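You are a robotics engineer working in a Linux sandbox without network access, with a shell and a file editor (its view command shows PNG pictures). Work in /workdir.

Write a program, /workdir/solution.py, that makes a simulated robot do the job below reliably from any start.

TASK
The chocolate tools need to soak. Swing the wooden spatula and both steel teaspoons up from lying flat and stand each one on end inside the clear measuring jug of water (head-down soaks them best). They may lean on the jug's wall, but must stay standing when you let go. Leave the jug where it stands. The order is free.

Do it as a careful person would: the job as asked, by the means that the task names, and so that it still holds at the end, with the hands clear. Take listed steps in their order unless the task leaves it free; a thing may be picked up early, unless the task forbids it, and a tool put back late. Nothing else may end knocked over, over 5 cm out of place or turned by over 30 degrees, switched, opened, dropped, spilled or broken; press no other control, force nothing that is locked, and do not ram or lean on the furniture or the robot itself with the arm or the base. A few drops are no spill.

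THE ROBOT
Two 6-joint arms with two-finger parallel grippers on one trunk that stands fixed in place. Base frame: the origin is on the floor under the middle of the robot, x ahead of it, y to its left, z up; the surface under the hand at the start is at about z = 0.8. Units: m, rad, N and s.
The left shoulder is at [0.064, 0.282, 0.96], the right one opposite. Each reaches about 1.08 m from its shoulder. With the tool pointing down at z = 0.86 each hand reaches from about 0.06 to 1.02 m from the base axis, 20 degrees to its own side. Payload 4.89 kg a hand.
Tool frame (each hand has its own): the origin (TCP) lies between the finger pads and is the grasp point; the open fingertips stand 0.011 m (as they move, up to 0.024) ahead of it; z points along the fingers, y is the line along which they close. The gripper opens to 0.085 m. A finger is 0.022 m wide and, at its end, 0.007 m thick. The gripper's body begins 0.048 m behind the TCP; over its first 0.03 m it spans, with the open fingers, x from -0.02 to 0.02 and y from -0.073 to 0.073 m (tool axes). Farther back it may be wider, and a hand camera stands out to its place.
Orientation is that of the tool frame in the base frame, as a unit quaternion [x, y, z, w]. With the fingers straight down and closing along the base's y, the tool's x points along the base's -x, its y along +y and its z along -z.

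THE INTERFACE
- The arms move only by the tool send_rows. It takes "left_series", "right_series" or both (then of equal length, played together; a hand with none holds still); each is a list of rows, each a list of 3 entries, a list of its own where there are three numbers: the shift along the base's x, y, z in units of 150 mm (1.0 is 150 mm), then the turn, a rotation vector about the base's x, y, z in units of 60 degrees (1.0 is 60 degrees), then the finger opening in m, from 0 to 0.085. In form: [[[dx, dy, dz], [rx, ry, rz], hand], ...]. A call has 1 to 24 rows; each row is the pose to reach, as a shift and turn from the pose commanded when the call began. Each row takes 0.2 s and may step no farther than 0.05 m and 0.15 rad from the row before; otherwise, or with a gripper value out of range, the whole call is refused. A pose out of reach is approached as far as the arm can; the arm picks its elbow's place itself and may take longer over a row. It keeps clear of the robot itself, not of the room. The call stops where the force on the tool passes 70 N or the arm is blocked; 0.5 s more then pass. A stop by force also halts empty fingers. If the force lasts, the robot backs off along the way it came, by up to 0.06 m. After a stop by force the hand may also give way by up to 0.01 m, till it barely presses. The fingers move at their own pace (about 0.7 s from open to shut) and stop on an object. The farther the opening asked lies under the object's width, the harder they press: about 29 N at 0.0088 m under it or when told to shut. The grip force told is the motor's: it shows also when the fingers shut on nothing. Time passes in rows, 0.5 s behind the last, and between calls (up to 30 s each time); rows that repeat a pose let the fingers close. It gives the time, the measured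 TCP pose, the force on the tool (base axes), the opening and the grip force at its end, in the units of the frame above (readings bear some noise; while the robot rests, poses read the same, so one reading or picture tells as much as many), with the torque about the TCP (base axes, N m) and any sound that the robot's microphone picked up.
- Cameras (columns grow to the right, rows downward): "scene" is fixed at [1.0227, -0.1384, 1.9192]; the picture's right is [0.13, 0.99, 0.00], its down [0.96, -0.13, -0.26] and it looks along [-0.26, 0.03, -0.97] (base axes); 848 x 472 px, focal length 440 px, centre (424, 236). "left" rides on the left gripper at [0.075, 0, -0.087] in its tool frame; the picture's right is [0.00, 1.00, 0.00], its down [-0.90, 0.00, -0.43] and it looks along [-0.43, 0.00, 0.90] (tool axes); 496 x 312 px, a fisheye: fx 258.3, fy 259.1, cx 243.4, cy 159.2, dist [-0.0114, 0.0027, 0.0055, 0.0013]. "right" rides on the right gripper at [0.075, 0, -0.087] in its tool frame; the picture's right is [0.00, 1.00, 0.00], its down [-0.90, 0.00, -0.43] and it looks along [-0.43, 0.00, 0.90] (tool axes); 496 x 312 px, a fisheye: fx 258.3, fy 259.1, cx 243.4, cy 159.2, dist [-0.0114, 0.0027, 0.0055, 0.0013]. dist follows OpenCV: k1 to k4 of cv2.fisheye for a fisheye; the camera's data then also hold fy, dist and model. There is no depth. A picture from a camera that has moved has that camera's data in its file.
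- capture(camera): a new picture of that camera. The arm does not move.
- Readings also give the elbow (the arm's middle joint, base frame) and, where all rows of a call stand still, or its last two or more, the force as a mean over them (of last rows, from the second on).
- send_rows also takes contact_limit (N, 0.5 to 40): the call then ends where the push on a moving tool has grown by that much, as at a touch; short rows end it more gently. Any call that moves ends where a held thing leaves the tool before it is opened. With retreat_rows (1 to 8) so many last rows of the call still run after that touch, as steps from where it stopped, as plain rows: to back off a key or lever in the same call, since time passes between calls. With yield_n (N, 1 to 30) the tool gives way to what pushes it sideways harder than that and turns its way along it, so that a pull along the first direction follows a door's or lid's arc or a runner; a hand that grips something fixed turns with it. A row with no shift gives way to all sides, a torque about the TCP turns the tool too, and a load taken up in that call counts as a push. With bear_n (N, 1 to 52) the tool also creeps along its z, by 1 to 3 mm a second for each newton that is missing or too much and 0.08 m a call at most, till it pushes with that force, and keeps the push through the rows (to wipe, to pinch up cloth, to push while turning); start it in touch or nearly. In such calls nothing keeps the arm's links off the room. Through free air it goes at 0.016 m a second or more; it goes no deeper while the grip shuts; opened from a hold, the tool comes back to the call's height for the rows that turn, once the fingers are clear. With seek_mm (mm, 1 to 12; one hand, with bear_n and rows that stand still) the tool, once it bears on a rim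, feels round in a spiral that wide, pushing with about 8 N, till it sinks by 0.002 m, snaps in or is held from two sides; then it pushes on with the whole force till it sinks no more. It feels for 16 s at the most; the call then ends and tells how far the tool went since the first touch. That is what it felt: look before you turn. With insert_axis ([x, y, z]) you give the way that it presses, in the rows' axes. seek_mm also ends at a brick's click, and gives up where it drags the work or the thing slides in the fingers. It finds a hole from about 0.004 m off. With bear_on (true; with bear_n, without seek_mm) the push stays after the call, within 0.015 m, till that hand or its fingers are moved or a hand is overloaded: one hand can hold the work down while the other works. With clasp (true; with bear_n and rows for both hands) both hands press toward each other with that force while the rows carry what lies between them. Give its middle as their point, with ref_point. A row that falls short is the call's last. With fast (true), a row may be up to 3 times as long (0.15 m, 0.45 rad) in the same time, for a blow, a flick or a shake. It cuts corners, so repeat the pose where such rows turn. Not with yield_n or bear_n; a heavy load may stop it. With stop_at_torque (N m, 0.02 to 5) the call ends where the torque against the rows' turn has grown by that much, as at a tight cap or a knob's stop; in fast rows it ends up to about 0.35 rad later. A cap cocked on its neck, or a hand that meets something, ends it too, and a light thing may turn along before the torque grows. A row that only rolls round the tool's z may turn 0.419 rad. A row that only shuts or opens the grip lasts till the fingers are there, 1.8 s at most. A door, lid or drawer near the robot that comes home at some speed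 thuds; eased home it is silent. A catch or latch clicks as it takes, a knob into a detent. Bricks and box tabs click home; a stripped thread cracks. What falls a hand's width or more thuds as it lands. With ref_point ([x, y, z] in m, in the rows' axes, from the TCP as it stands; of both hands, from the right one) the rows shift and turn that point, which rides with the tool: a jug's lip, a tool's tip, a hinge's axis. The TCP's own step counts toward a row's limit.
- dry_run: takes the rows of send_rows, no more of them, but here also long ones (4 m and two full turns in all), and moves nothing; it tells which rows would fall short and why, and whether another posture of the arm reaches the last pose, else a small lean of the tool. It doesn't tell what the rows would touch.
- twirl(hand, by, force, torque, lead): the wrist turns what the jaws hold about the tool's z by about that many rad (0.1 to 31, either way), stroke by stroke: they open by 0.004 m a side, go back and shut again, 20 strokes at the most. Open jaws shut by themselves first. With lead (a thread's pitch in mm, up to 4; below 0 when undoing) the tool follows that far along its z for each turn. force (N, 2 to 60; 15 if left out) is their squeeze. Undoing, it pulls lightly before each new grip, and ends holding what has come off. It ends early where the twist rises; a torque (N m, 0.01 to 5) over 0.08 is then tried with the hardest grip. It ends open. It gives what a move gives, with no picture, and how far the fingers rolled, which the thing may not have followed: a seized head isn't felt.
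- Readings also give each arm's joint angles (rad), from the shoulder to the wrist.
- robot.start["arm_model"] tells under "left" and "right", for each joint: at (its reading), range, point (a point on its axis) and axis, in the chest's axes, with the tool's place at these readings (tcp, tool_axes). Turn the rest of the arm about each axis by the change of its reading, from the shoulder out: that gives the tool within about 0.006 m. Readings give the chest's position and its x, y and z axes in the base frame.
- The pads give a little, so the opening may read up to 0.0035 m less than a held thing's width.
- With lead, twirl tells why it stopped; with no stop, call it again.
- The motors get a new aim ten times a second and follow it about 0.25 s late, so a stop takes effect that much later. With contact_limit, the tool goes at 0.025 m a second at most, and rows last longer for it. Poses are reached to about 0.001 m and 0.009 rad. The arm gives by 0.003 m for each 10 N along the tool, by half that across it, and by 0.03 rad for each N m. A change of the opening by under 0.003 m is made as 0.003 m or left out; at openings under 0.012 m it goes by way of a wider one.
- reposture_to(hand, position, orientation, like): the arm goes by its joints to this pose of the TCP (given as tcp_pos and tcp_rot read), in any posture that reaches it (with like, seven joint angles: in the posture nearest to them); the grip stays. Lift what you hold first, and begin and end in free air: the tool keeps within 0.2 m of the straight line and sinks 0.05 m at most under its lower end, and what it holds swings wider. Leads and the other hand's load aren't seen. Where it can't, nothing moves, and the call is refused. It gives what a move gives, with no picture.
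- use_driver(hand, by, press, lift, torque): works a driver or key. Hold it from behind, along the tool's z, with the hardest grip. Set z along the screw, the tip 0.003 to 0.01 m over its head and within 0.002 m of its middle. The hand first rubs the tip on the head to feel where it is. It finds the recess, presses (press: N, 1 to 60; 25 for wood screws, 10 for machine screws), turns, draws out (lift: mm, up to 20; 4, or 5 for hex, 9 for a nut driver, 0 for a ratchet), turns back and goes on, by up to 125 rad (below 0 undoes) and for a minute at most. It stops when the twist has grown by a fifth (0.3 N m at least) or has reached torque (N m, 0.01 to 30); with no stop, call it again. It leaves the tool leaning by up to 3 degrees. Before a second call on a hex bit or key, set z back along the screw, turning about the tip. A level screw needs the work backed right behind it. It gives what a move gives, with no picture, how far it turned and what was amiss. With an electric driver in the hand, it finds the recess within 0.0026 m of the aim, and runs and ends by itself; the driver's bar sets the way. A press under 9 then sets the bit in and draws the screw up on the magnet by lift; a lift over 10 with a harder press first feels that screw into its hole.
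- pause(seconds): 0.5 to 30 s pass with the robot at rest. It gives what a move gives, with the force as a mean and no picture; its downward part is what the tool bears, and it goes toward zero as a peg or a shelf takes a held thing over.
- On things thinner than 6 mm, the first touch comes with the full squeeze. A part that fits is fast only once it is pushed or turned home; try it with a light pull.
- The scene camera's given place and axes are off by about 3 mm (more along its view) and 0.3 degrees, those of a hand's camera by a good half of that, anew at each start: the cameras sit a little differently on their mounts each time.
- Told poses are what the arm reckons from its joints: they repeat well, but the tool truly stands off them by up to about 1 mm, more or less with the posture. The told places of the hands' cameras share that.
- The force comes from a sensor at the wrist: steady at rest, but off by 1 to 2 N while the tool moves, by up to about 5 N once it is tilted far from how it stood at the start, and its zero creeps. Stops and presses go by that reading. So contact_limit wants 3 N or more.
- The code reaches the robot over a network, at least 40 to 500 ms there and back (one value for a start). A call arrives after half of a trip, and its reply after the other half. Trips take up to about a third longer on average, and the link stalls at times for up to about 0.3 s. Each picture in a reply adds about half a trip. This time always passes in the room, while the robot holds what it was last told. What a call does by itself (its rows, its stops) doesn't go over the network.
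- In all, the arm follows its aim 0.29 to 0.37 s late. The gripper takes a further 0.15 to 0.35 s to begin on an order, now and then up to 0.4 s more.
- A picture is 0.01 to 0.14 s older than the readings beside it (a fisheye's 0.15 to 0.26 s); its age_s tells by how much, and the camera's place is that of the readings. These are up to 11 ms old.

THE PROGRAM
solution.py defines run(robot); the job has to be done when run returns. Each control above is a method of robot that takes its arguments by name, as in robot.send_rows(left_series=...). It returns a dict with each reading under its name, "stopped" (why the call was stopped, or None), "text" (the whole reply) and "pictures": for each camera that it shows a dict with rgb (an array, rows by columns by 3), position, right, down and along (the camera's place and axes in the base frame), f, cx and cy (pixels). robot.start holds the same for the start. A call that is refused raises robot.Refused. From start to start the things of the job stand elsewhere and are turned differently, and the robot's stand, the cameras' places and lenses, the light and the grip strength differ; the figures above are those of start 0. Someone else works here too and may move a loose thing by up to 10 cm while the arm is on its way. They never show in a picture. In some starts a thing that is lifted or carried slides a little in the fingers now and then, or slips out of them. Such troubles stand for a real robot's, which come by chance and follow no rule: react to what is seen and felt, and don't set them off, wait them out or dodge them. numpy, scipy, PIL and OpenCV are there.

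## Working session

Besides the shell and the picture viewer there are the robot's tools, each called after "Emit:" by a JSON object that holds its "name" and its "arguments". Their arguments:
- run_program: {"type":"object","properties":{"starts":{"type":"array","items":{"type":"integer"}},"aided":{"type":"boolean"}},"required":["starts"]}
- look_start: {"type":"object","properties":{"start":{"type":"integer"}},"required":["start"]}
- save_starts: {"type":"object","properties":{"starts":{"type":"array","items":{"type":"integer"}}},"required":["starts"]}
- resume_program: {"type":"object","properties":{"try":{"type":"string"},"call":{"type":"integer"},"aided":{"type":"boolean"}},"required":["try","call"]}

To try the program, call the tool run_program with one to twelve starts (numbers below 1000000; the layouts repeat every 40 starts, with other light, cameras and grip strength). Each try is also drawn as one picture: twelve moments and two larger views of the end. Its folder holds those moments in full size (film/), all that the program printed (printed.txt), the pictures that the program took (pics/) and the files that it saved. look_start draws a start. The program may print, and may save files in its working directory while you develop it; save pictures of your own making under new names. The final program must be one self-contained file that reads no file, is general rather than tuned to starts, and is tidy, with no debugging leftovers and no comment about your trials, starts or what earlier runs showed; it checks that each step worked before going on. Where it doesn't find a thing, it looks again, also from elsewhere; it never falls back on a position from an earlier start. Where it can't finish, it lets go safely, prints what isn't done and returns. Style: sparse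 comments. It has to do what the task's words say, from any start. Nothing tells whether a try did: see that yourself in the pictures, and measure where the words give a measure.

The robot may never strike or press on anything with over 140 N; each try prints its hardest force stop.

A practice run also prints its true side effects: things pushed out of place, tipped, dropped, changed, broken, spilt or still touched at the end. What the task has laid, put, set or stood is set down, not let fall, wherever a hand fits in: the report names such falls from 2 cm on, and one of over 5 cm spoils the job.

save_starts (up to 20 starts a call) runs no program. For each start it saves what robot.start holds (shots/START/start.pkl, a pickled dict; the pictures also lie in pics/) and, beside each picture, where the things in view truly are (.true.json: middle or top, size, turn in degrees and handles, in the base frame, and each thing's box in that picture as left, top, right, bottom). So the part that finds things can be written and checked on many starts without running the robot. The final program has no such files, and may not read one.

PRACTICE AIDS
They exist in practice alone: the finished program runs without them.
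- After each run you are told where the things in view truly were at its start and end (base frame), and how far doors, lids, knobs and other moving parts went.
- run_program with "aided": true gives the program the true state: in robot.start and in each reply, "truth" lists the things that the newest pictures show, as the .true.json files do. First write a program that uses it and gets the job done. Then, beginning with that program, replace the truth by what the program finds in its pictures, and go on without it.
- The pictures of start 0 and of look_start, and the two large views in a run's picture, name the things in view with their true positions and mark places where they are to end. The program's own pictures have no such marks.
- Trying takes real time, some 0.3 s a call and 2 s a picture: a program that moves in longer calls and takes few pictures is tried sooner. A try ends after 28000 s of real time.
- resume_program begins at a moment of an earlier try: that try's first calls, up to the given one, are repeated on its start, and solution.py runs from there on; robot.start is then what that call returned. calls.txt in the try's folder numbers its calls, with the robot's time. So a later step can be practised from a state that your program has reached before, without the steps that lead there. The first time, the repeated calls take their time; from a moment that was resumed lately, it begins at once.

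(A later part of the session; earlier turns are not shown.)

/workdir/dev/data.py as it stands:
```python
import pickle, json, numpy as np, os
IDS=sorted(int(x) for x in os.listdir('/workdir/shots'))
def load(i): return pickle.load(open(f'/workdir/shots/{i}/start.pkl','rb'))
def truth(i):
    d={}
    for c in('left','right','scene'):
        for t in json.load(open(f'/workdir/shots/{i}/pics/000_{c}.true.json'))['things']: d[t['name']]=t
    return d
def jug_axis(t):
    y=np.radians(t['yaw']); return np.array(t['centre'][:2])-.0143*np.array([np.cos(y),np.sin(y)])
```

View /workdir/runs/026_start176/film.png

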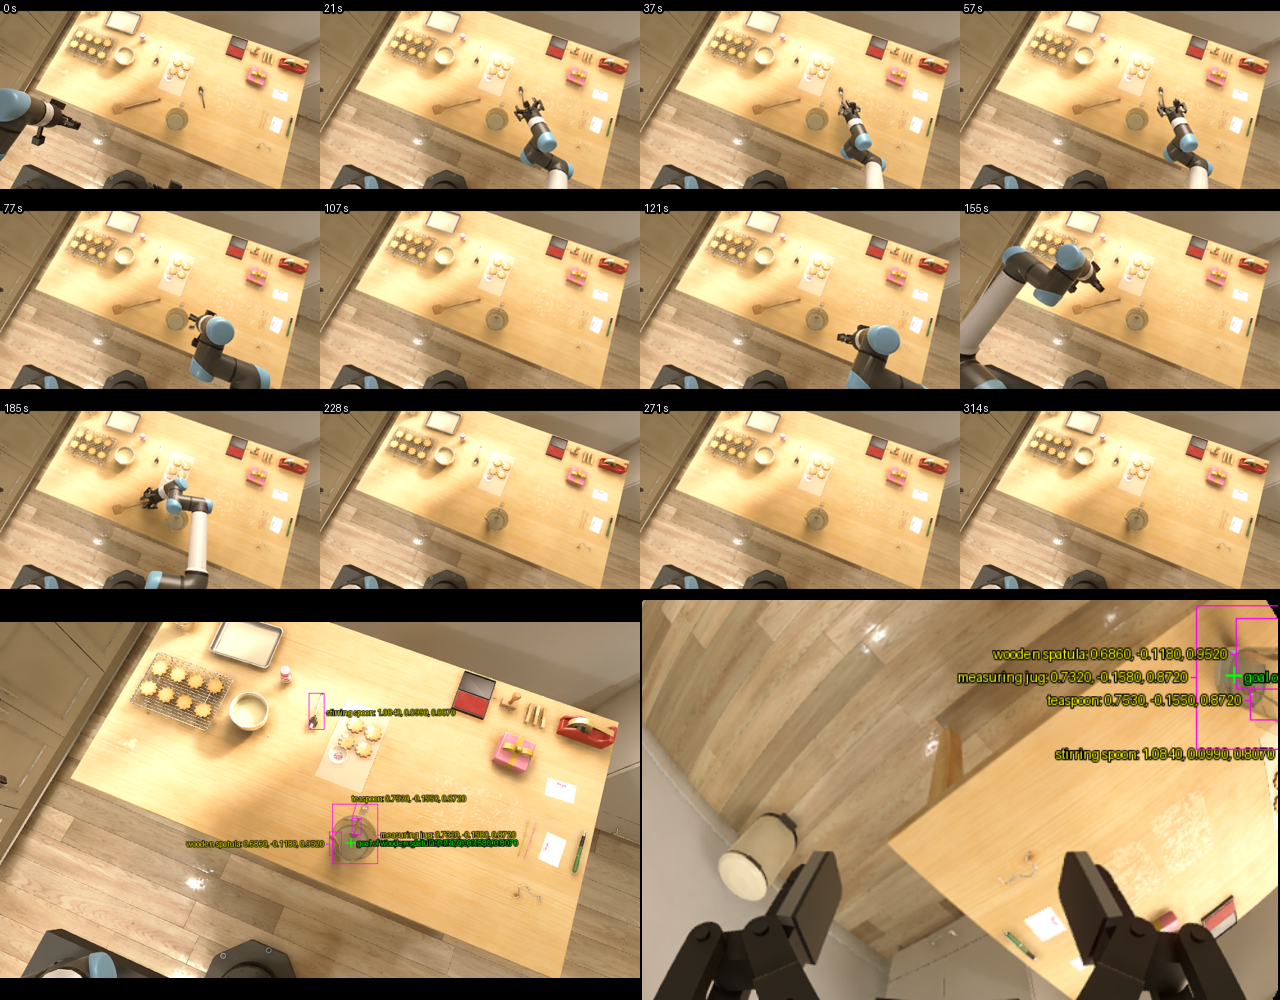

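```bash
cd /workdir/dev; cat lib.py; for s in 169 173; do echo ==== $s; grep -v "  rows" ../runs/026_start$s/log.txt | sed -E 's/ t0 z\[0.8, 0.8[0-9]*\]//g; s/J\[[^]]*\] y[-0-9]* t0 z\[[^]]*\]//' | cut -c1-230 | grep -v "FIND_JUG\|spatula(.*spatula(.*spatula" ; done | head -230
```

```text
from data import *
import glob, types
for f in sorted(glob.glob('/workdir/dev/src/[a-y]_*.py')): exec(compile(open(f).read(),f,'exec'))
def truth_things(T):
    t=T['measuring jug']; jug=Jug(np.array([*jug_axis(t),TABLE]),np.radians(t['yaw']))
    return jug,[Lying(SPOON if 'spoon' in n else SPATULA,np.array([*T[n]['centre'][:2],TABLE]),np.radians(T[n]['yaw'])) for n in ('teaspoon','stirring spoon','wooden spatula')]
def offline(i):
    st=load(i); rob=types.SimpleNamespace(start=st); rd=dict(st); arms=[Arm(rob,s,rd) for s in('left','right')]
    v=TopView({**st['pictures']['scene'],'hidden':np.zeros(st['pictures']['scene']['rgb'].shape[:2],bool)},(.36,-.7),(1.3,.75),.002); jug,tools=truth_things(truth(i))
    return arms,v,jug,tools

def hid(d):
    rob=types.SimpleNamespace(start=d['start']); return {**d['picture'],'hidden':np.any([silhouette(d['picture'],*Arm(rob,s,d['readings']).balls()) for s in('left','right')],0)}
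==== 169
   1.1 PIC 1 scene _forced_next/survey L[1.031, 0.115, 0.807] y173  R[0.963, -0.218, 0.807] y-131 W[0.727, 0.245, 0.806] y-69
   8.1 PIC 2 right _forced_next/survey/find_jug/look_at_jug L[1.031, 0.115, 0.807] y173  R[0.963, -0.218, 0.807] y-131 W[0.727, 0.245, 0.806] y-69
   8.1 FIND_TOOLS [teaspoon(1.035 0.116 y173 s0.83), teaspoon(0.967 -0.219 y-132 s0.82), teaspoon(0.698 0.322 y109 s0.53), teaspoon(0.718 0.270 y110 s0.44)] 11.4s
   8.1 SURVEY teaspoon(1.035 0.116 y173 s0.83) 27.8s
  24.5 PIC 3 left _forced_next/rake_in/overlook L[1.031, 0.115, 0.807] y173  R[0.963, -0.218, 0.807] y-131 W[0.727, 0.245, 0.806] y-69
  24.5 FIND_TOOLS [teaspoon(1.029 0.115 y172 s0.82), teaspoon(0.946 0.018 y-7 s0.39), teaspoon(1.075 0.018 y-173 s0.36), teaspoon(0.982 0.016 y-2 s0.35)] 2.5s
  24.5 SPOT_AGAIN teaspoon(1.029 0.115 y172 s0.82) 2.5s
  24.5 RAKE rake([0.987 0.115 0.94 ] z[ 0.97 -0.   -0.24] stroke[-0.07  0.   -0.  ] c0.00) 0.0s
  24.5 RAKE rake([0.988 0.128 0.944] z[ 0.88 -0.28 -0.37] stroke[-0.067  0.021 -0.   ] c0.00) 0.0s
  24.5 RAKE rake([0.973 0.115 0.961] z[ 0.97 -0.   -0.24] stroke[-0.07  0.   -0.  ] c0.00) 0.0s
  24.5 RAKE rake([0.975 0.132 0.964] z[ 0.88 -0.28 -0.37] stroke[-0.067  0.021 -0.   ] c0.00) 0.0s
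  24.5 RAKE rake([0.959 0.115 0.981] z[ 0.97 -0.   -0.24] stroke[-0.07  0.   -0.  ] c0.00) 0.0s
  24.5 RAKE rake([0.962 0.136 0.985] z[ 0.88 -0.28 -0.37] stroke[-0.067  0.021 -0.   ] c0.00) 0.0s
  24.5 RAKE None 0.0s
  24.5 RAKE None 0.0s
  24.5 RAKE None 0.0s
  24.5 RAKE None 0.0s
  24.5 RAKE None 0.0s
  24.5 RAKE rake([0.972 0.002 0.985] z[ 0.42  0.83 -0.37] stroke[-0.049 -0.098 -0.   ] c1.17) 0.0s
  24.5 PLAN [Grip(left u-0.040 tilt48 rev0 skew0 c0.40), None] 0.0s
  34.2 PIC 4 left _forced_next/rake_in/take/hover_over L[1.031, 0.115, 0.807] y173  R[0.963, -0.218, 0.807] y-131 W[0.727, 0.245, 0.806] y-69
  34.2 SPOT_AGAIN spatula(0.727 0.246 y-70 s0.72) 1.7s
  86.2 PIC 5 scene _forced_next/survey L[1.027, 0.116, 0.807] y172 t5 z[0.799, 0.815]  R[0.963, -0.218, 0.807] y-131 W[0.728, 0.246, 0.806] y-70
  86.2 FIND_TOOLS [teaspoon(1.031 0.116 y172 s0.83), teaspoon(0.967 -0.218 y-132 s0.82), teaspoon(0.701 0.322 y109 s0.53), teaspoon(0.714 0.285 y-69 s0.44)] 3.9s
  86.2 SURVEY teaspoon(0.967 -0.218 y-132 s0.82) 11.7s
  86.2 PLAN [Grip(right u0.003 tilt-15 rev0 skew0 c0.10), teaspoon(0.738 -0.280 y120 s1.00)] 1.3s
 100.7 PIC 6 right _forced_next/take/hover_over L[1.027, 0.116, 0.807] y172 t5 z[0.799, 0.815]  R[0.963, -0.218, 0.807] y-131 W[0.728, 0.246, 0.806] y-70
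 100.7 FIND_TOOLS [teaspoon(0.962 -0.219 y-132 s0.81), teaspoon(0.889 -0.278 y30 s0.47), teaspoon(0.882 -0.075 y-86 s0.37), teaspoon(0.810 -0.061 y-85 s0.30)] 2.4s
 100.7 SPOT_AGAIN teaspoon(0.962 -0.219 y-132 s0.81) 2.4s
 128.1 PLAN [Grip(right u-0.033 tilt56 rev0 skew0 c0.00), None] 0.0s
 132.6 PIC 7 right _forced_next/take/hover_over L[1.027, 0.116, 0.807] y172 t5 z[0.799, 0.815]  R[0.74, -0.281, 0.807] y120 t5 z[0.799, 0.815] W[0.728, 0.246, 0.806] y-70
 132.6 FIND_TOOLS [teaspoon(0.741 -0.280 y120 s0.75), teaspoon(0.548 -0.210 y-56 s0.32), teaspoon(0.713 -0.197 y-84 s0.30), teaspoon(0.719 -0.289 y92 s0.28)] 2.2s
 132.6 SPOT_AGAIN teaspoon(0.741 -0.280 y120 s0.75) 2.2s
 146.3 STAND stand(side10 [ 0.7968 -0.0929  0.9238] z[ 0.46  0.08 -0.88] c0.05) 0.0s
 151.3 PIC 8 right _forced_next/put_in/look_at_jug L[1.027, 0.116, 0.807] y172 t5 z[0.799, 0.815]  R[0.757, -0.182, 1.043] y-166 t65 z[0.975, 1.11] W[0.728, 0.246, 0.806] y-70
 151.3 FIND_SLIP [-0.001, 0.0] 0.1s
 151.3 STAND stand(side10 [ 0.797  -0.0932  0.923 ] z[ 0.46  0.08 -0.88] c0.05) 0.0s
 165.1 PIC 9 right _forced_next/put_in/lower L[1.027, 0.116, 0.807] y172 t5 z[0.799, 0.815]  R[0.808, -0.092, 0.873] y-156 t84 z[0.803, 0.944] W[0.728, 0.246, 0.806] y-70
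 172.8 PIC 10 right _forced_next/put_in/let_go/look_at_jug L[1.027, 0.116, 0.807] y172 t5 z[0.799, 0.815]  R[0.815, -0.09, 0.872] y-159 t79 z[0.801, 0.943] W[0.728, 0.246, 0.806] y-70
 172.8 FIND_STANDING [0.217, 0.865] 0.1s
 178.3 PIC 11 scene _forced_next/survey L[1.027, 0.116, 0.807] y172 t5 z[0.799, 0.815]  R[0.815, -0.09, 0.872] y-159 t79 z[0.801, 0.943] W[0.728, 0.246, 0.806] y-70
 178.3 FIND_TOOLS [teaspoon(1.031 0.116 y172 s0.83), teaspoon(0.702 0.322 y109 s0.53), teaspoon(0.714 0.285 y-69 s0.44), teaspoon(1.018 -0.125 y175 s0.43)] 4.2s
 178.3 SURVEY teaspoon(1.031 0.116 y172 s0.83) 10.1s
 190.8 PIC 12 left _forced_next/rake_in/overlook L[1.027, 0.116, 0.807] y172 t5 z[0.799, 0.815]  R[0.815, -0.09, 0.872] y-159 t79 z[0.801, 0.943] W[0.728, 0.246, 0.806] y-70
 190.8 FIND_TOOLS [teaspoon(1.024 0.116 y172 s0.84), teaspoon(0.947 0.018 y-7 s0.39), teaspoon(1.189 0.220 y164 s0.38), teaspoon(0.883 -0.036 y87 s0.36)] 2.6s
 190.8 SPOT_AGAIN teaspoon(1.024 0.116 y172 s0.84) 2.6s
 190.8 RAKE rake([0.981 0.112 0.94 ] z[ 0.97  0.09 -0.24] stroke[-0.07  -0.007 -0.   ] c0.00) 0.0s
 190.8 RAKE rake([0.983 0.129 0.944] z[ 0.88 -0.28 -0.37] stroke[-0.067  0.021 -0.   ] c0.00) 0.0s
 190.8 RAKE rake([0.967 0.11  0.961] z[ 0.97  0.09 -0.24] stroke[-0.07  -0.007 -0.   ] c0.00) 0.0s
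 190.8 RAKE rake([0.97  0.133 0.964] z[ 0.88 -0.28 -0.37] stroke[-0.067  0.021 -0.   ] c0.00) 0.0s
 190.8 RAKE rake([0.953 0.109 0.981] z[ 0.97  0.09 -0.24] stroke[-0.07  -0.007 -0.   ] c0.00) 0.0s
 190.8 RAKE rake([0.957 0.137 0.985] z[ 0.88 -0.28 -0.37] stroke[-0.067  0.021 -0.   ] c0.00) 0.0s
 190.8 RAKE None 0.0s
 190.8 RAKE None 0.0s
 190.8 RAKE None 0.0s
 190.8 RAKE None 0.0s
 190.8 RAKE None 0.0s
 190.8 RAKE rake([0.967 0.002 0.985] z[ 0.41  0.83 -0.37] stroke[-0.049 -0.098 -0.   ] c1.05) 0.0s
 190.8 PLAN [Grip(left u-0.040 tilt48 rev0 skew0 c0.40), None] 0.0s
 200.8 PIC 13 left _forced_next/rake_in/take/hover_over L[1.027, 0.116, 0.807] y172 t5 z[0.799, 0.815]  R[0.815, -0.09, 0.872] y-159 t79 z[0.801, 0.943] W[0.728, 0.246, 0.806] y-70
 200.8 SPOT_AGAIN spatula(0.729 0.248 y-70 s0.73) 1.6s
 251.5 PIC 14 scene _forced_next/survey L[1.019, 0.115, 0.807] y172 t5 z[0.799, 0.815]  R[0.815, -0.09, 0.872] y-159 t79 z[0.801, 0.943] W[0.729, 0.248, 0.806] y-70
 251.5 FIND_TOOLS [teaspoon(1.024 0.116 y171 s0.84), teaspoon(0.701 0.326 y109 s0.52), teaspoon(0.715 0.289 y-69 s0.46), teaspoon(0.729 0.250 y109 s0.44)] 6.9s
 251.5 SURVEY teaspoon(1.024 0.116 y171 s0.84) 14.6s
 264.1 PIC 15 left _forced_next/rake_in/overlook L[1.019, 0.115, 0.807] y172 t5 z[0.799, 0.815]  R[0.815, -0.09, 0.872] y-159 t79 z[0.801, 0.943] W[0.729, 0.248, 0.806] y-70
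 264.1 FIND_TOOLS [teaspoon(1.017 0.115 y171 s0.83), teaspoon(0.942 0.019 y-7 s0.37), teaspoon(0.987 0.017 y-3 s0.37), teaspoon(1.075 0.018 y-173 s0.37)] 1.9s
 264.1 SPOT_AGAIN teaspoon(1.017 0.115 y171 s0.83) 1.9s
 264.1 RAKE rake([0.974 0.111 0.94 ] z[ 0.97  0.09 -0.24] stroke[-0.07  -0.006 -0.   ] c0.00) 0.0s
 264.1 RAKE rake([0.976 0.124 0.944] z[ 0.91 -0.19 -0.37] stroke[-0.068  0.014 -0.   ] c0.00) 0.0s
 264.1 RAKE rake([0.96  0.11  0.961] z[ 0.97  0.09 -0.24] stroke[-0.07  -0.006 -0.   ] c0.00) 0.0s
 264.1 RAKE rake([0.962 0.127 0.964] z[ 0.91 -0.19 -0.37] stroke[-0.068  0.014 -0.   ] c0.00) 0.0s
 264.1 RAKE rake([0.946 0.109 0.981] z[ 0.97  0.09 -0.24] stroke[-0.07  -0.006 -0.   ] c0.00) 0.0s
 264.1 RAKE rake([0.949 0.13  0.985] z[ 0.91 -0.19 -0.37] stroke[-0.068  0.014 -0.   ] c0.00) 0.0s
 264.1 RAKE None 0.0s
 264.1 RAKE None 0.0s
 264.1 RAKE None 0.0s
 264.1 RAKE None 0.0s
 264.1 RAKE None 0.0s
 264.1 RAKE rake([0.961 0.001 0.985] z[ 0.41  0.83 -0.37] stroke[-0.049 -0.099 -0.   ] c1.00) 0.0s
 264.1 PLAN [Grip(left u-0.040 tilt48 rev0 skew0 c0.40), None] 0.0s
 272.6 PIC 16 left _forced_next/rake_in/take/hover_over L[1.019, 0.115, 0.807] y172 t5 z[0.799, 0.815]  R[0.815, -0.09, 0.872] y-159 t79 z[0.801, 0.943] W[0.729, 0.248, 0.806] y-70
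 272.6 SPOT_AGAIN spatula(0.729 0.249 y-70 s0.74) 1.8s
 322.6 PIC 17 scene _forced_next/survey L[1.012, 0.115, 0.807] y171 t5 z[0.799, 0.815]  R[0.815, -0.09, 0.872] y-159 t79 z[0.801, 0.943] W[0.731, 0.25, 0.806] y-70
 322.6 FIND_TOOLS [teaspoon(1.016 0.116 y171 s0.82), teaspoon(0.703 0.328 y109 s0.51), teaspoon(0.718 0.287 y-70 s0.47), teaspoon(0.735 0.235 y-72 s0.45)] 3.5s
 333.1 PIC 18 right _forced_next/survey/sweep/overlook L[1.012, 0.115, 0.807] y171 t5 z[0.799, 0.815]  R[0.815, -0.09, 0.872] y-159 t79 z[0.801, 0.943] W[0.731, 0.25, 0.806] y-70
 333.1 FIND_TOOLS [teaspoon(1.067 -0.072 y-167 s0.39), teaspoon(0.579 -0.234 y86 s0.35), teaspoon(0.972 -0.078 y-5 s0.35), teaspoon(1.077 -0.137 y171 s0.35)] 2.5s
 339.2 PIC 19 right _forced_next/survey/sweep/overlook L[1.012, 0.115, 0.807] y171 t5 z[0.799, 0.815]  R[0.815, -0.09, 0.872] y-159 t79 z[0.801, 0.943] W[0.731, 0.25, 0.806] y-70
 339.2 FIND_TOOLS [teaspoon(1.008 0.115 y171 s0.72), teaspoon(0.936 0.012 y-173 s0.38), teaspoon(0.737 0.172 y-84 s0.38), teaspoon(1.065 0.281 y-159 s0.36)] 2.6s
 350.8 PIC 20 left _forced_next/survey/sweep/overlook L[1.012, 0.115, 0.807] y171 t5 z[0.799, 0.815]  R[0.815, -0.09, 0.872] y-159 t79 z[0.801, 0.943] W[0.731, 0.25, 0.806] y-70
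 350.8 FIND_TOOLS [teaspoon(1.008 0.116 y170 s0.78), teaspoon(0.698 0.328 y111 s0.58), teaspoon(0.967 0.399 y177 s0.49), teaspoon(0.720 0.264 y112 s0.47)] 2.9s
 361.7 PIC 21 right _forced_next/survey/sweep/overlook L[1.012, 0.115, 0.807] y171 t5 z[0.799, 0.815]  R[0.815, -0.09, 0.872] y-159 t79 z[0.801, 0.943] W[0.731, 0.25, 0.806] y-70
 361.7 FIND_TOOLS [teaspoon(1.111 -0.078 y-58 s0.39), teaspoon(1.084 -0.129 y6 s0.37), teaspoon(1.005 -0.012 y-162 s0.33), teaspoon(0.994 -0.059 y139 s0.32)] 6.1s
 368.1 PIC 22 right _forced_next/survey/sweep/overlook L[1.012, 0.115, 0.807] y171 t5 z[0.799, 0.815]  R[0.815, -0.09, 0.872] y-159 t79 z[0.801, 0.943] W[0.731, 0.25, 0.806] y-70
 368.1 FIND_TOOLS [teaspoon(1.011 0.115 y170 s0.72), teaspoon(0.728 0.234 y-75 s0.54), teaspoon(0.740 0.176 y-86 s0.47), teaspoon(0.988 -0.127 y1 s0.41)] 2.5s
 379.9 PIC 23 left _forced_next/survey/sweep/overlook L[1.012, 0.115, 0.807] y171 t5 z[0.799, 0.815]  R[0.815, -0.09, 0.872] y-159 t79 z[0.801, 0.943] W[0.731, 0.25, 0.806] y-70
 379.9 FIND_TOOLS [teaspoon(1.010 0.118 y171 s0.52), teaspoon(0.997 0.097 y143 s0.47), teaspoon(0.700 0.326 y107 s0.46), teaspoon(0.714 0.286 y108 s0.43)] 2.8s
 379.9 SURVEY spatula(0.736 0.252 y-70 s0.72) 96.3s
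 379.9 PLAN [Grip(left u-0.035 tilt40 rev0 skew0 c0.17), None] 0.0s
 389.9 PIC 24 left _forced_next/take/hover_over L[1.012, 0.115, 0.807] y171 t5 z[0.799, 0.815]  R[0.815, -0.09, 0.872] y-159 t79 z[0.801, 0.943] W[0.731, 0.25, 0.806] y-70
 389.9 SPOT_AGAIN spatula(0.732 0.252 y-70 s0.73) 1.4s
 403.9 STAND stand(side270 [ 0.7793 -0.1292  0.9978] z[-0.   -0.68 -0.73] c0.38) 0.0s
 413.1 PIC 25 left _forced_next/put_in/look_at_jug L[1.012, 0.115, 0.807] y171 t5 z[0.799, 0.815]  R[0.815, -0.09, 0.872] y-159 t79 z[0.801, 0.943] W[0.699, -0.051, 1.09] y90 t48 z[0.975, 1.205]
 413.1 FIND_SLIP [-0.002, -0.001] 0.0s
 413.1 STAND stand(side270 [ 0.7787 -0.1292  0.9959] z[-0.   -0.68 -0.73] c0.35) 0.0s
 427.1 PIC 26 left _forced_next/put_in/lower L[1.012, 0.115, 0.807] y171 t5 z[0.799, 0.815]  R[0.815, -0.09, 0.872] y-159 t79 z[0.801, 0.943] W[0.779, -0.144, 0.952] y85 t83 z[0.803, 1.1]
 432.8 PIC 27 left _forced_next/put_in/let_go L[1.012, 0.115, 0.807] y171 t5 z[0.799, 0.815]  R[0.815, -0.09, 0.872] y-159 t79 z[0.801, 0.943] W[0.781, -0.147, 0.951] y90 t81 z[0.803, 1.098]
 432.8 FIND_STANDING [4.709, 0.928] 0.0s
 439.3 PIC 28 scene _forced_next/survey L[1.012, 0.115, 0.807] y171 t5 z[0.799, 0.815]  R[0.815, -0.09, 0.872] y-159 t79 z[0.801, 0.943] W[0.781, -0.147, 0.951] y90 t81 z[0.803, 1.098]
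 439.3 FIND_TOOLS [teaspoon(1.016 0.116 y171 s0.83), teaspoon(1.007 -0.125 y4 s0.45), teaspoon(0.488 0.089 y-55 s0.42), teaspoon(0.452 -0.056 y-142 s0.41)] 3.9s
 447.5 PIC 29 right _forced_next/survey/sweep/overlook L[1.012, 0.115, 0.807] y171 t5 z[0.799, 0.815]  R[0.815, -0.09, 0.872] y-159 t79 z[0.801, 0.943] W[0.781, -0.147, 0.951] y90 t81 z[0.803, 1.098]
 447.5 FIND_TOOLS [teaspoon(1.067 -0.072 y-168 s0.37), teaspoon(0.987 -0.129 y-0 s0.36), teaspoon(0.819 -0.128 y-174 s0.34), teaspoon(0.814 -0.092 y-131 s0.34)] 2.9s
 454.0 PIC 30 right _forced_next/survey/sweep/overlook L[1.012, 0.115, 0.807] y171 t5 z[0.799, 0.815]  R[0.815, -0.09, 0.872] y-159 t79 z[0.801, 0.943] W[0.781, -0.147, 0.951] y90 t81 z[0.803, 1.098]
 454.0 FIND_TOOLS [teaspoon(1.008 0.115 y171 s0.72), teaspoon(1.017 -0.248 y150 s0.40), teaspoon(0.936 0.013 y-173 s0.38), teaspoon(0.862 -0.171 y157 s0.37)] 3.1s
 466.7 PIC 31 left _forced_next/survey/sweep/overlook L[1.012, 0.115, 0.807] y171 t5 z[0.799, 0.815]  R[0.815, -0.09, 0.872] y-159 t79 z[0.801, 0.943] W[0.781, -0.147, 0.951] y90 t81 z[0.803, 1.098]
 466.7 FIND_TOOLS [teaspoon(1.009 0.116 y169 s0.77), teaspoon(0.574 0.069 y-94 s0.51), teaspoon(0.524 0.485 y-85 s0.48), teaspoon(0.915 0.120 y4 s0.43)] 3.0s
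 478.6 PIC 32 right _forced_next/survey/sweep/overlook L[1.012, 0.115, 0.807] y171 t5 z[0.799, 0.815]  R[0.815, -0.09, 0.872] y-159 t79 z[0.801, 0.943] W[0.781, -0.147, 0.951] y90 t81 z[0.803, 1.098]
 478.6 FIND_TOOLS [teaspoon(1.098 -0.089 y-41 s0.40), teaspoon(1.084 -0.130 y6 s0.38), teaspoon(1.162 -0.092 y-142 s0.37), teaspoon(0.939 -0.130 y170 s0.34)] 2.8s
 485.0 PIC 33 right _forced_next/survey/sweep/overlook L[1.012, 0.115, 0.807] y171 t5 z[0.799, 0.815]  R[0.815, -0.09, 0.872] y-159 t79 z[0.801, 0.943] W[0.781, -0.147, 0.951] y90 t81 z[0.803, 1.098]
 485.0 FIND_TOOLS [teaspoon(1.009 0.115 y171 s0.72), teaspoon(1.082 -0.132 y172 s0.37), teaspoon(1.174 0.267 y-130 s0.36), teaspoon(1.124 -0.097 y172 s0.33)] 3.0s
 497.9 PIC 34 left _forced_next/survey/sweep/overlook L[1.012, 0.115, 0.807] y171 t5 z[0.799, 0.815]  R[0.815, -0.09, 0.872] y-159 t79 z[0.801, 0.943] W[0.781, -0.147, 0.951] y90 t81 z[0.803, 1.098]
 497.9 FIND_TOOLS [teaspoon(1.009 0.118 y171 s0.51), teaspoon(0.997 0.099 y143 s0.46), teaspoon(0.941 0.022 y-167 s0.37), teaspoon(1.006 0.513 y-90 s0.36)] 3.0s
 509.5 PIC 35 right _forced_next/survey/recount/look_at_jug L[1.012, 0.115, 0.807] y171 t5 z[0.799, 0.815]  R[0.815, -0.09, 0.872] y-159 t79 z[0.801, 0.943] W[0.781, -0.147, 0.951] y90 t81 z[0.803, 1.098]
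 509.5 FIND_STANDING [-0.590, 0.092] 0.0s
 514.2 PIC 36 right _forced_next/survey/recount/look_at_jug L[1.012, 0.115, 0.807] y171 t5 z[0.799, 0.815]  R[0.815, -0.09, 0.872] y-159 t79 z[0.801, 0.943] W[0.781, -0.147, 0.951] y90 t81 z[0.803, 1.098]
 514.2 FIND_STANDING [2.136, 0.164] 0.1s
 520.9 PIC 37 right _forced_next/survey/recount/look_at_jug L[1.012, 0.115, 0.807] y171 t5 z[0.799, 0.815]  R[0.815, -0.09, 0.872] y-159 t79 z[0.801, 0.943] W[0.781, -0.147, 0.951] y90 t81 z[0.803, 1.098]
 520.9 FIND_STANDING [-0.825, 0.114] 0.1s
 523.6 PIC 38 right _forced_next/survey/recount/look_at_jug L[1.012, 0.115, 0.807] y171 t5 z[0.799, 0.815]  R[0.815, -0.09, 0.872] y-159 t79 z[0.801, 0.943] W[0.781, -0.147, 0.951] y90 t81 z[0.803, 1.098]
 523.6 FIND_STANDING [-0.787, 0.089] 0.0s
 523.6 PRINT Trying again: no tool in sight on the table
 529.2 PIC 39 scene _forced_next/survey L[1.012, 0.115, 0.807] y171 t5 z[0.799, 0.815]  R[0.815, -0.09, 0.872] y-159 t79 z[0.801, 0.943] W[0.781, -0.147, 0.951] y90 t81 z[0.803, 1.098]
 529.2 FIND_TOOLS [teaspoon(1.016 0.116 y171 s0.83), teaspoon(1.003 -0.125 y4 s0.44), teaspoon(0.483 0.093 y-59 s0.42), teaspoon(0.452 -0.056 y-142 s0.41)] 3.6s
 529.2 SURVEY teaspoon(1.016 0.116 y171 s0.83) 6.3s
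 538.9 PIC 40 left _forced_next/rake_in/overlook L[1.012, 0.115, 0.807] y171 t5 z[0.799, 0.815]  R[0.815, -0.09, 0.872] y-159 t79 z[0.801, 0.943] W[0.781, -0.147, 0.951] y90 t81 z[0.803, 1.098]
 538.9 FIND_TOOLS [teaspoon(1.012 0.115 y170 s0.82), teaspoon(1.179 0.218 y161 s0.43), teaspoon(0.988 0.017 y-3 s0.37), teaspoon(0.882 -0.040 y81 s0.36)] 2.5s
 538.9 SPOT_AGAIN teaspoon(1.012 0.115 y170 s0.82) 2.5s
 538.9 PRINT Trying again: no teaspoon within reach at [1.02 0.12 0.8 ]
 547.2 PIC 41 scene _forced_next/survey L[1.012, 0.115, 0.807] y171 t5 z[0.799, 0.815]  R[0.815, -0.09, 0.872] y-159 t79 z[0.801, 0.943] W[0.781, -0.147, 0.951] y90 t81 z[0.803, 1.098]
 547.2 FIND_TOOLS [teaspoon(1.016 0.116 y171 s0.83), teaspoon(1.003 -0.125 y4 s0.44), teaspoon(0.488 0.088 y-55 s0.43), teaspoon(0.452 -0.057 y-142 s0.41)] 5.3s
 547.2 SURVEY teaspoon(1.016 0.116 y171 s0.83) 7.8s
 556.6 PIC 42 left _forced_next/rake_in/overlook L[1.012, 0.115, 0.807] y171 t5 z[0.799, 0.815]  R[0.815, -0.09, 0.872] y-159 t79 z[0.801, 0.943] W[0.781, -0.147, 0.951] y90 t81 z[0.803, 1.098]
 556.6 FIND_TOOLS [teaspoon(1.012 0.115 y171 s0.82), teaspoon(1.073 0.018 y-173 s0.36), teaspoon(0.882 -0.042 y81 s0.36), teaspoon(0.942 0.019 y-7 s0.34)] 2.4s
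 556.6 SPOT_AGAIN teaspoon(1.012 0.115 y171 s0.82) 2.4s
 556.6 PRINT Trying again: no teaspoon within reach at [1.02 0.12 0.8 ]
 563.9 PIC 43 scene _forced_next/survey L[1.012, 0.115, 0.807] y171 t5 z[0.799, 0.815]  R[0.815, -0.09, 0.872] y-159 t79 z[0.801, 0.943] W[0.781, -0.147, 0.951] y90 t81 z[0.803, 1.098]
 563.9 FIND_TOOLS [teaspoon(1.016 0.116 y171 s0.83), teaspoon(1.003 -0.125 y4 s0.44), teaspoon(0.482 0.094 y-59 s0.42), teaspoon(0.452 -0.056 y-142 s0.41)] 3.6s
 563.9 SURVEY teaspoon(1.016 0.116 y171 s0.83) 6.1s
 573.0 PIC 44 left _forced_next/rake_in/overlook L[1.012, 0.115, 0.807] y171 t5 z[0.799, 0.815]  R[0.815, -0.09, 0.872] y-159 t79 z[0.801, 0.943] W[0.781, -0.147, 0.951] y90 t81 z[0.803, 1.098]
 573.0 FIND_TOOLS [teaspoon(1.012 0.116 y170 s0.83), teaspoon(1.076 0.019 y-173 s0.36), teaspoon(0.882 -0.040 y80 s0.36), teaspoon(0.939 0.019 y-7 s0.36)] 2.4s
 573.0 SPOT_AGAIN teaspoon(1.012 0.116 y170 s0.83) 2.4s
 573.0 PRINT Trying again: no teaspoon within reach at [1.02 0.12 0.8 ]
 580.3 PIC 45 scene _forced_next/survey L[1.012, 0.115, 0.807] y171 t5 z[0.799, 0.815]  R[0.815, -0.09, 0.872] y-159 t79 z[0.801, 0.943] W[0.781, -0.147, 0.951] y90 t81 z[0.803, 1.098]
 580.3 FIND_TOOLS [teaspoon(1.016 0.116 y171 s0.83), teaspoon(1.007 -0.124 y5 s0.45), teaspoon(0.482 0.094 y-59 s0.42), teaspoon(0.860 0.718 y-8 s0.37)] 3.9s
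 588.5 PIC 46 right _forced_next/survey/sweep/overlook L[1.012, 0.115, 0.807] y171 t5 z[0.799, 0.815]  R[0.815, -0.09, 0.872] y-159 t79 z[0.801, 0.943] W[0.781, -0.147, 0.951] y90 t81 z[0.803, 1.098]
 588.5 FIND_TOOLS [teaspoon(1.067 -0.072 y-169 s0.39), teaspoon(0.970 -0.067 y-18 s0.36), teaspoon(0.818 -0.127 y-172 s0.34), teaspoon(0.810 -0.090 y-127 s0.33)] 2.1s
 595.0 PIC 47 right _forced_next/survey/sweep/overlook L[1.012, 0.115, 0.807] y171 t5 z[0.799, 0.815]  R[0.815, -0.09, 0.872] y-159 t79 z[0.801, 0.943] W[0.781, -0.147, 0.951] y90 t81 z[0.803, 1.098]
 595.0 FIND_TOOLS [teaspoon(1.009 0.115 y171 s0.71), teaspoon(1.019 -0.248 y149 s0.39), teaspoon(0.936 0.013 y-173 s0.37), teaspoon(0.846 -0.088 y-172 s0.33)] 3.4s
 607.7 PIC 48 left _forced_next/survey/sweep/overlook L[1.012, 0.115, 0.807] y171 t5 z[0.799, 0.815]  R[0.815, -0.09, 0.872] y-159 t79 z[0.801, 0.943] W[0.781, -0.147, 0.951] y90 t81 z[0.803, 1.098]
 607.7 FIND_TOOLS [teaspoon(1.009 0.115 y170 s0.78), teaspoon(0.960 0.400 y175 s0.47), teaspoon(0.523 0.483 y-83 s0.45), teaspoon(0.916 0.121 y1 s0.43)] 2.8s
 618.8 PIC 49 right _forced_next/survey/sweep/overlook L[1.012, 0.115, 0.807] y171 t5 z[0.799, 0.815]  R[0.815, -0.09, 0.872] y-159 t79 z[0.801, 0.943] W[0.781, -0.147, 0.951] y90 t81 z[0.803, 1.098]
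 618.8 FIND_TOOLS [teaspoon(1.093 -0.094 y-34 s0.39), teaspoon(1.084 -0.130 y5 s0.39), teaspoon(1.162 -0.084 y-129 s0.37), teaspoon(0.943 -0.131 y178 s0.37)] 2.5s
 624.9 PIC 50 right _forced_next/survey/sweep/overlook L[1.012, 0.115, 0.807] y171 t5 z[0.799, 0.815]  R[0.815, -0.09, 0.872] y-159 t79 z[0.801, 0.943] W[0.781, -0.147, 0.951] y90 t81 z[0.803, 1.098]
 624.9 FIND_TOOLS [teaspoon(1.010 0.115 y171 s0.71), teaspoon(0.988 -0.127 y1 s0.42), teaspoon(1.174 0.268 y-132 s0.36), teaspoon(0.920 -0.243 y133 s0.35)] 3.3s
 637.1 PIC 51 left _forced_next/survey/sweep/overlook L[1.012, 0.115, 0.807] y171 t5 z[0.799, 0.815]  R[0.815, -0.09, 0.872] y-159 t79 z[0.801, 0.943] W[0.781, -0.147, 0.951] y90 t81 z[0.803, 1.098]
 637.1 FIND_TOOLS [teaspoon(1.010 0.118 y170 s0.52), teaspoon(0.997 0.099 y144 s0.49), teaspoon(0.942 0.022 y-167 s0.37), teaspoon(0.887 0.464 y-87 s0.35)] 2.6s
 649.1 PIC 52 right _forced_next/survey/recount/look_at_jug L[1.012, 0.115, 0.807] y171 t5 z[0.799, 0.815]  R[0.815, -0.09, 0.872] y-159 t79 z[0.801, 0.943] W[0.781, -0.147, 0.951] y90 t81 z[0.803, 1.098]
 649.1 FIND_STANDING [0.815, 0.083] 0.0s
 653.6 PIC 53 right _forced_next/survey/recount/look_at_jug L[1.012, 0.115, 0.807] y171 t5 z[0.799, 0.815]  R[0.815, -0.09, 0.872] y-159 t79 z[0.801, 0.943] W[0.781, -0.147, 0.951] y90 t81 z[0.803, 1.098]
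 653.6 FIND_STANDING [2.167, 0.182] 0.1s
 660.4 PIC 54 right _forced_next/survey/recount/look_at_jug L[1.012, 0.115, 0.807] y171 t5 z[0.799, 0.815]  R[0.815, -0.09, 0.872] y-159 t79 z[0.801, 0.943] W[0.781, -0.147, 0.951] y90 t81 z[0.803, 1.098]
 660.4 FIND_STANDING [-0.975, 0.111] 0.0s
 663.0 PIC 55 right _forced_next/survey/recount/look_at_jug L[1.012, 0.115, 0.807] y171 t5 z[0.799, 0.815]  R[0.815, -0.09, 0.872] y-159 t79 z[0.801, 0.943] W[0.781, -0.147, 0.951] y90 t81 z[0.803, 1.098]
 663.0 FIND_STANDING [-0.906, 0.134] 0.0s
 663.0 PRINT Trying again: no tool in sight on the table
 668.7 PIC 56 scene _forced_next/survey L[1.012, 0.115, 0.807] y171 t5 z[0.799, 0.815]  R[0.815, -0.09, 0.872] y-159 t79 z[0.801, 0.943] W[0.781, -0.147, 0.951] y90 t81 z[0.803, 1.098]
 668.7 FIND_TOOLS [teaspoon(1.016 0.116 y171 s0.83), teaspoon(1.007 -0.124 y5 s0.45), teaspoon(0.482 0.094 y-59 s0.42), teaspoon(0.452 -0.056 y-142 s0.41)] 4.0s
 668.7 SURVEY teaspoon(1.016 0.116 y171 s0.83) 6.7s
 668.7 PLAN [Grip(left u0.003 tilt-32 rev0 skew0 c0.21), teaspoon(0.738 0.120 y240 s1.00)] 1.5s
 680.0 PIC 57 left _forced_next/take/hover_over L[1.012, 0.115, 0.807] y171 t5 z[0.799, 0.815]  R[0.815, -0.09, 0.872] y-159 t79 z[0.801, 0.943] W[0.781, -0.147, 0.951] y90 t81 z[0.803, 1.098]
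 680.0 FIND_TOOLS [teaspoon(1.012 0.115 y171 s0.81), teaspoon(0.912 0.132 y-9 s0.42), teaspoon(1.187 0.224 y172 s0.41), teaspoon(1.067 0.274 y-161 s0.32)] 2.5s
 680.0 SPOT_AGAIN teaspoon(1.012 0.115 y171 s0.81) 2.5s
 706.4 PLAN [Grip(left u-0.033 tilt51 rev0 skew0 c0.00), None] 0.0s
 712.0 PIC 58 left _forced_next/take/hover_over L[0.737, 0.12, 0.807] y-120  R[0.815, -0.09, 0.872] y-159 t79 z[0.801, 0.943] W[0.781, -0.147, 0.951] y90 t81 z[0.803, 1.098]
 712.0 FIND_TOOLS [teaspoon(0.738 0.120 y-121 s0.74), teaspoon(0.703 0.034 y87 s0.38), teaspoon(0.771 0.177 y-123 s0.36), teaspoon(0.878 -0.039 y77 s0.33)] 2.6s
 712.0 SPOT_AGAIN teaspoon(0.738 0.120 y-121 s0.74) 2.6s
 726.0 STAND stand(side320 [ 0.7936 -0.1065  0.9218] z[ 0.39 -0.33 -0.86] c6.08) 0.0s
 731.4 PIC 59 left _forced_next/put_in/look_at_jug L[0.7, -0.132, 1.039] y139 t60 z[0.975, 1.103]  R[0.815, -0.09, 0.872] y-159 t79 z[0.801, 0.943] W[0.781, -0.147, 0.951] y90 t81 z[0.803, 1.098]
 731.4 FIND_SLIP [-0.001, 0.003] 0.1s
 731.4 STAND stand(side320 [ 0.7938 -0.1077  0.9207] z[ 0.39 -0.33 -0.86] c6.14) 0.0s
 746.1 PIC 60 left _forced_next/put_in/lower L[0.802, -0.114, 0.873] y138 t82 z[0.803, 0.943]  R[0.816, -0.09, 0.872] y-159 t79 z[0.802, 0.942] W[0.781, -0.147, 0.951] y90 t81 z[0.803, 1.098]
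 754.6 PIC 61 left _forced_next/put_in/let_go/look_at_jug L[0.805, -0.118, 0.871] y137 t76 z[0.802, 0.941]  R[0.816, -0.09, 0.872] y-159 t79 z[0.802, 0.942] W[0.781, -0.147, 0.951] y90 t81 z[0.803, 1.098]
 754.6 FIND_STANDING [5.551, 0.879] 0.0s
 759.2 PRINT The spatula and both teaspoons stand in the jug.
 759.2 PIC 62 scene  L[0.805, -0.118, 0.871] y137 t76 z[0.802, 0.941]  R[0.816, -0.09, 0.872] y-159 t79 z[0.802, 0.942] W[0.781, -0.147, 0.951] y90 t81 z[0.803, 1.098]
==== 173
   1.1 PIC 1 scene _forced_next/survey L[0.868, 0.117, 0.807] y-51  R[1.109, -0.274, 0.807] y-162 W[0.711, 0.174, 0.806] y-74
   8.7 PIC 2 right _forced_next/survey/find_jug/look_at_jug L[0.868, 0.117, 0.807] y-51  R[1.109, -0.274, 0.807] y-162 W[0.711, 0.174, 0.806] y-74
   8.7 FIND_TOOLS [teaspoon(1.102 -0.277 y-162 s0.72), teaspoon(0.866 0.117 y-51 s0.66), teaspoon(1.219 0.512 y-178 s0.54), teaspoon(1.083 0.462 y-96 s0.48)] 9.6s
   8.7 SURVEY teaspoon(1.102 -0.277 y-162 s0.72) 32.3s
  19.0 PIC 3 right _forced_next/rake_in/overlook L[0.868, 0.117, 0.807] y-51  R[1.109, -0.274, 0.807] y-162 W[0.711, 0.174, 0.806] y-74
  19.0 FIND_TOOLS [teaspoon(1.106 -0.275 y-162 s0.72), teaspoon(1.261 -0.365 y97 s0.35), teaspoon(1.017 -0.293 y5 s0.27), teaspoon(1.256 -0.393 y90 s0.27)] 3.3s
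  19.0 SPOT_AGAIN teaspoon(1.106 -0.275 y-162 s0.72) 3.3s
  19.0 RAKE None 0.0s
  19.0 RAKE None 0.0s
  19.0 RAKE None 0.0s
  19.0 RAKE None 0.0s
  19.0 RAKE None 0.0s
  19.0 RAKE None 0.0s
  19.0 RAKE rake([ 1.072 -0.306  0.94 ] z[ 0.72  0.65 -0.24] stroke[-0.081 -0.074 -0.   ] c1.93) 0.0s
  19.0 RAKE rake([ 1.065 -0.285  0.944] z[ 0.9   0.22 -0.37] stroke[-0.068 -0.017 -0.   ] c0.15) 0.0s
  19.0 RAKE rake([ 1.061 -0.316  0.961] z[ 0.72  0.65 -0.24] stroke[-0.081 -0.074 -0.   ] c0.47) 0.0s
  19.0 RAKE rake([ 1.052 -0.288  0.964] z[ 0.9   0.22 -0.37] stroke[-0.068 -0.017 -0.   ] c0.21) 0.0s
  19.0 RAKE rake([ 1.039 -0.291  0.981] z[ 0.94  0.23 -0.24] stroke[-0.068 -0.017 -0.   ] c0.11) 0.0s
  19.0 RAKE rake([ 1.019 -0.296  0.968] z[ 0.93  0.23 -0.28] stroke[-0.068 -0.017 -0.   ] c0.11) 0.0s
  19.0 PLAN [Grip(left u0.030 tilt0 rev0 skew0 c0.00), spatula(0.658 0.480 y80 s1.00)] 0.8s
  30.9 PIC 4 left _forced_next/rake_in/take/hover_over L[0.868, 0.117, 0.807] y-51  R[1.109, -0.274, 0.807] y-162 W[0.711, 0.174, 0.806] y-74
  30.9 SPOT_AGAIN spatula(0.710 0.174 y-75 s0.71) 3.4s
  48.8 PRINT Trying again: the left hand did not arrive (stopped in row 7 (left hand): the held thing left the tool; the commanded pose is now the measured one)
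  54.9 PIC 5 scene _forced_next/survey L[0.868, 0.117, 0.807] y-51  R[1.109, -0.274, 0.807] y-162 W[0.711, 0.221, 0.806] y-97 t20 z[0.79, 0.821]
  54.9 FIND_TOOLS [teaspoon(1.104 -0.276 y-162 s0.72), teaspoon(0.867 0.116 y-51 s0.66), teaspoon(1.219 0.513 y-179 s0.54), teaspoon(1.228 0.314 y3 s0.52)] 3.4s
  54.9 SURVEY teaspoon(1.104 -0.276 y-162 s0.72) 8.8s
  66.2 PIC 6 right _forced_next/rake_in/overlook L[0.868, 0.117, 0.807] y-51  R[1.109, -0.274, 0.807] y-162 W[0.711, 0.221, 0.806] y-97 t20 z[0.79, 0.821]
  66.2 FIND_TOOLS [teaspoon(1.107 -0.275 y-162 s0.72), teaspoon(1.262 -0.364 y96 s0.36), teaspoon(1.298 -0.417 y154 s0.30), teaspoon(1.256 -0.397 y90 s0.28)] 2.6s
  66.2 SPOT_AGAIN teaspoon(1.107 -0.275 y-162 s0.72) 2.6s
  66.2 RAKE None 0.0s
  66.2 RAKE None 0.0s
  66.2 RAKE None 0.0s
  66.2 RAKE None 0.0s
  66.2 RAKE None 0.0s
```

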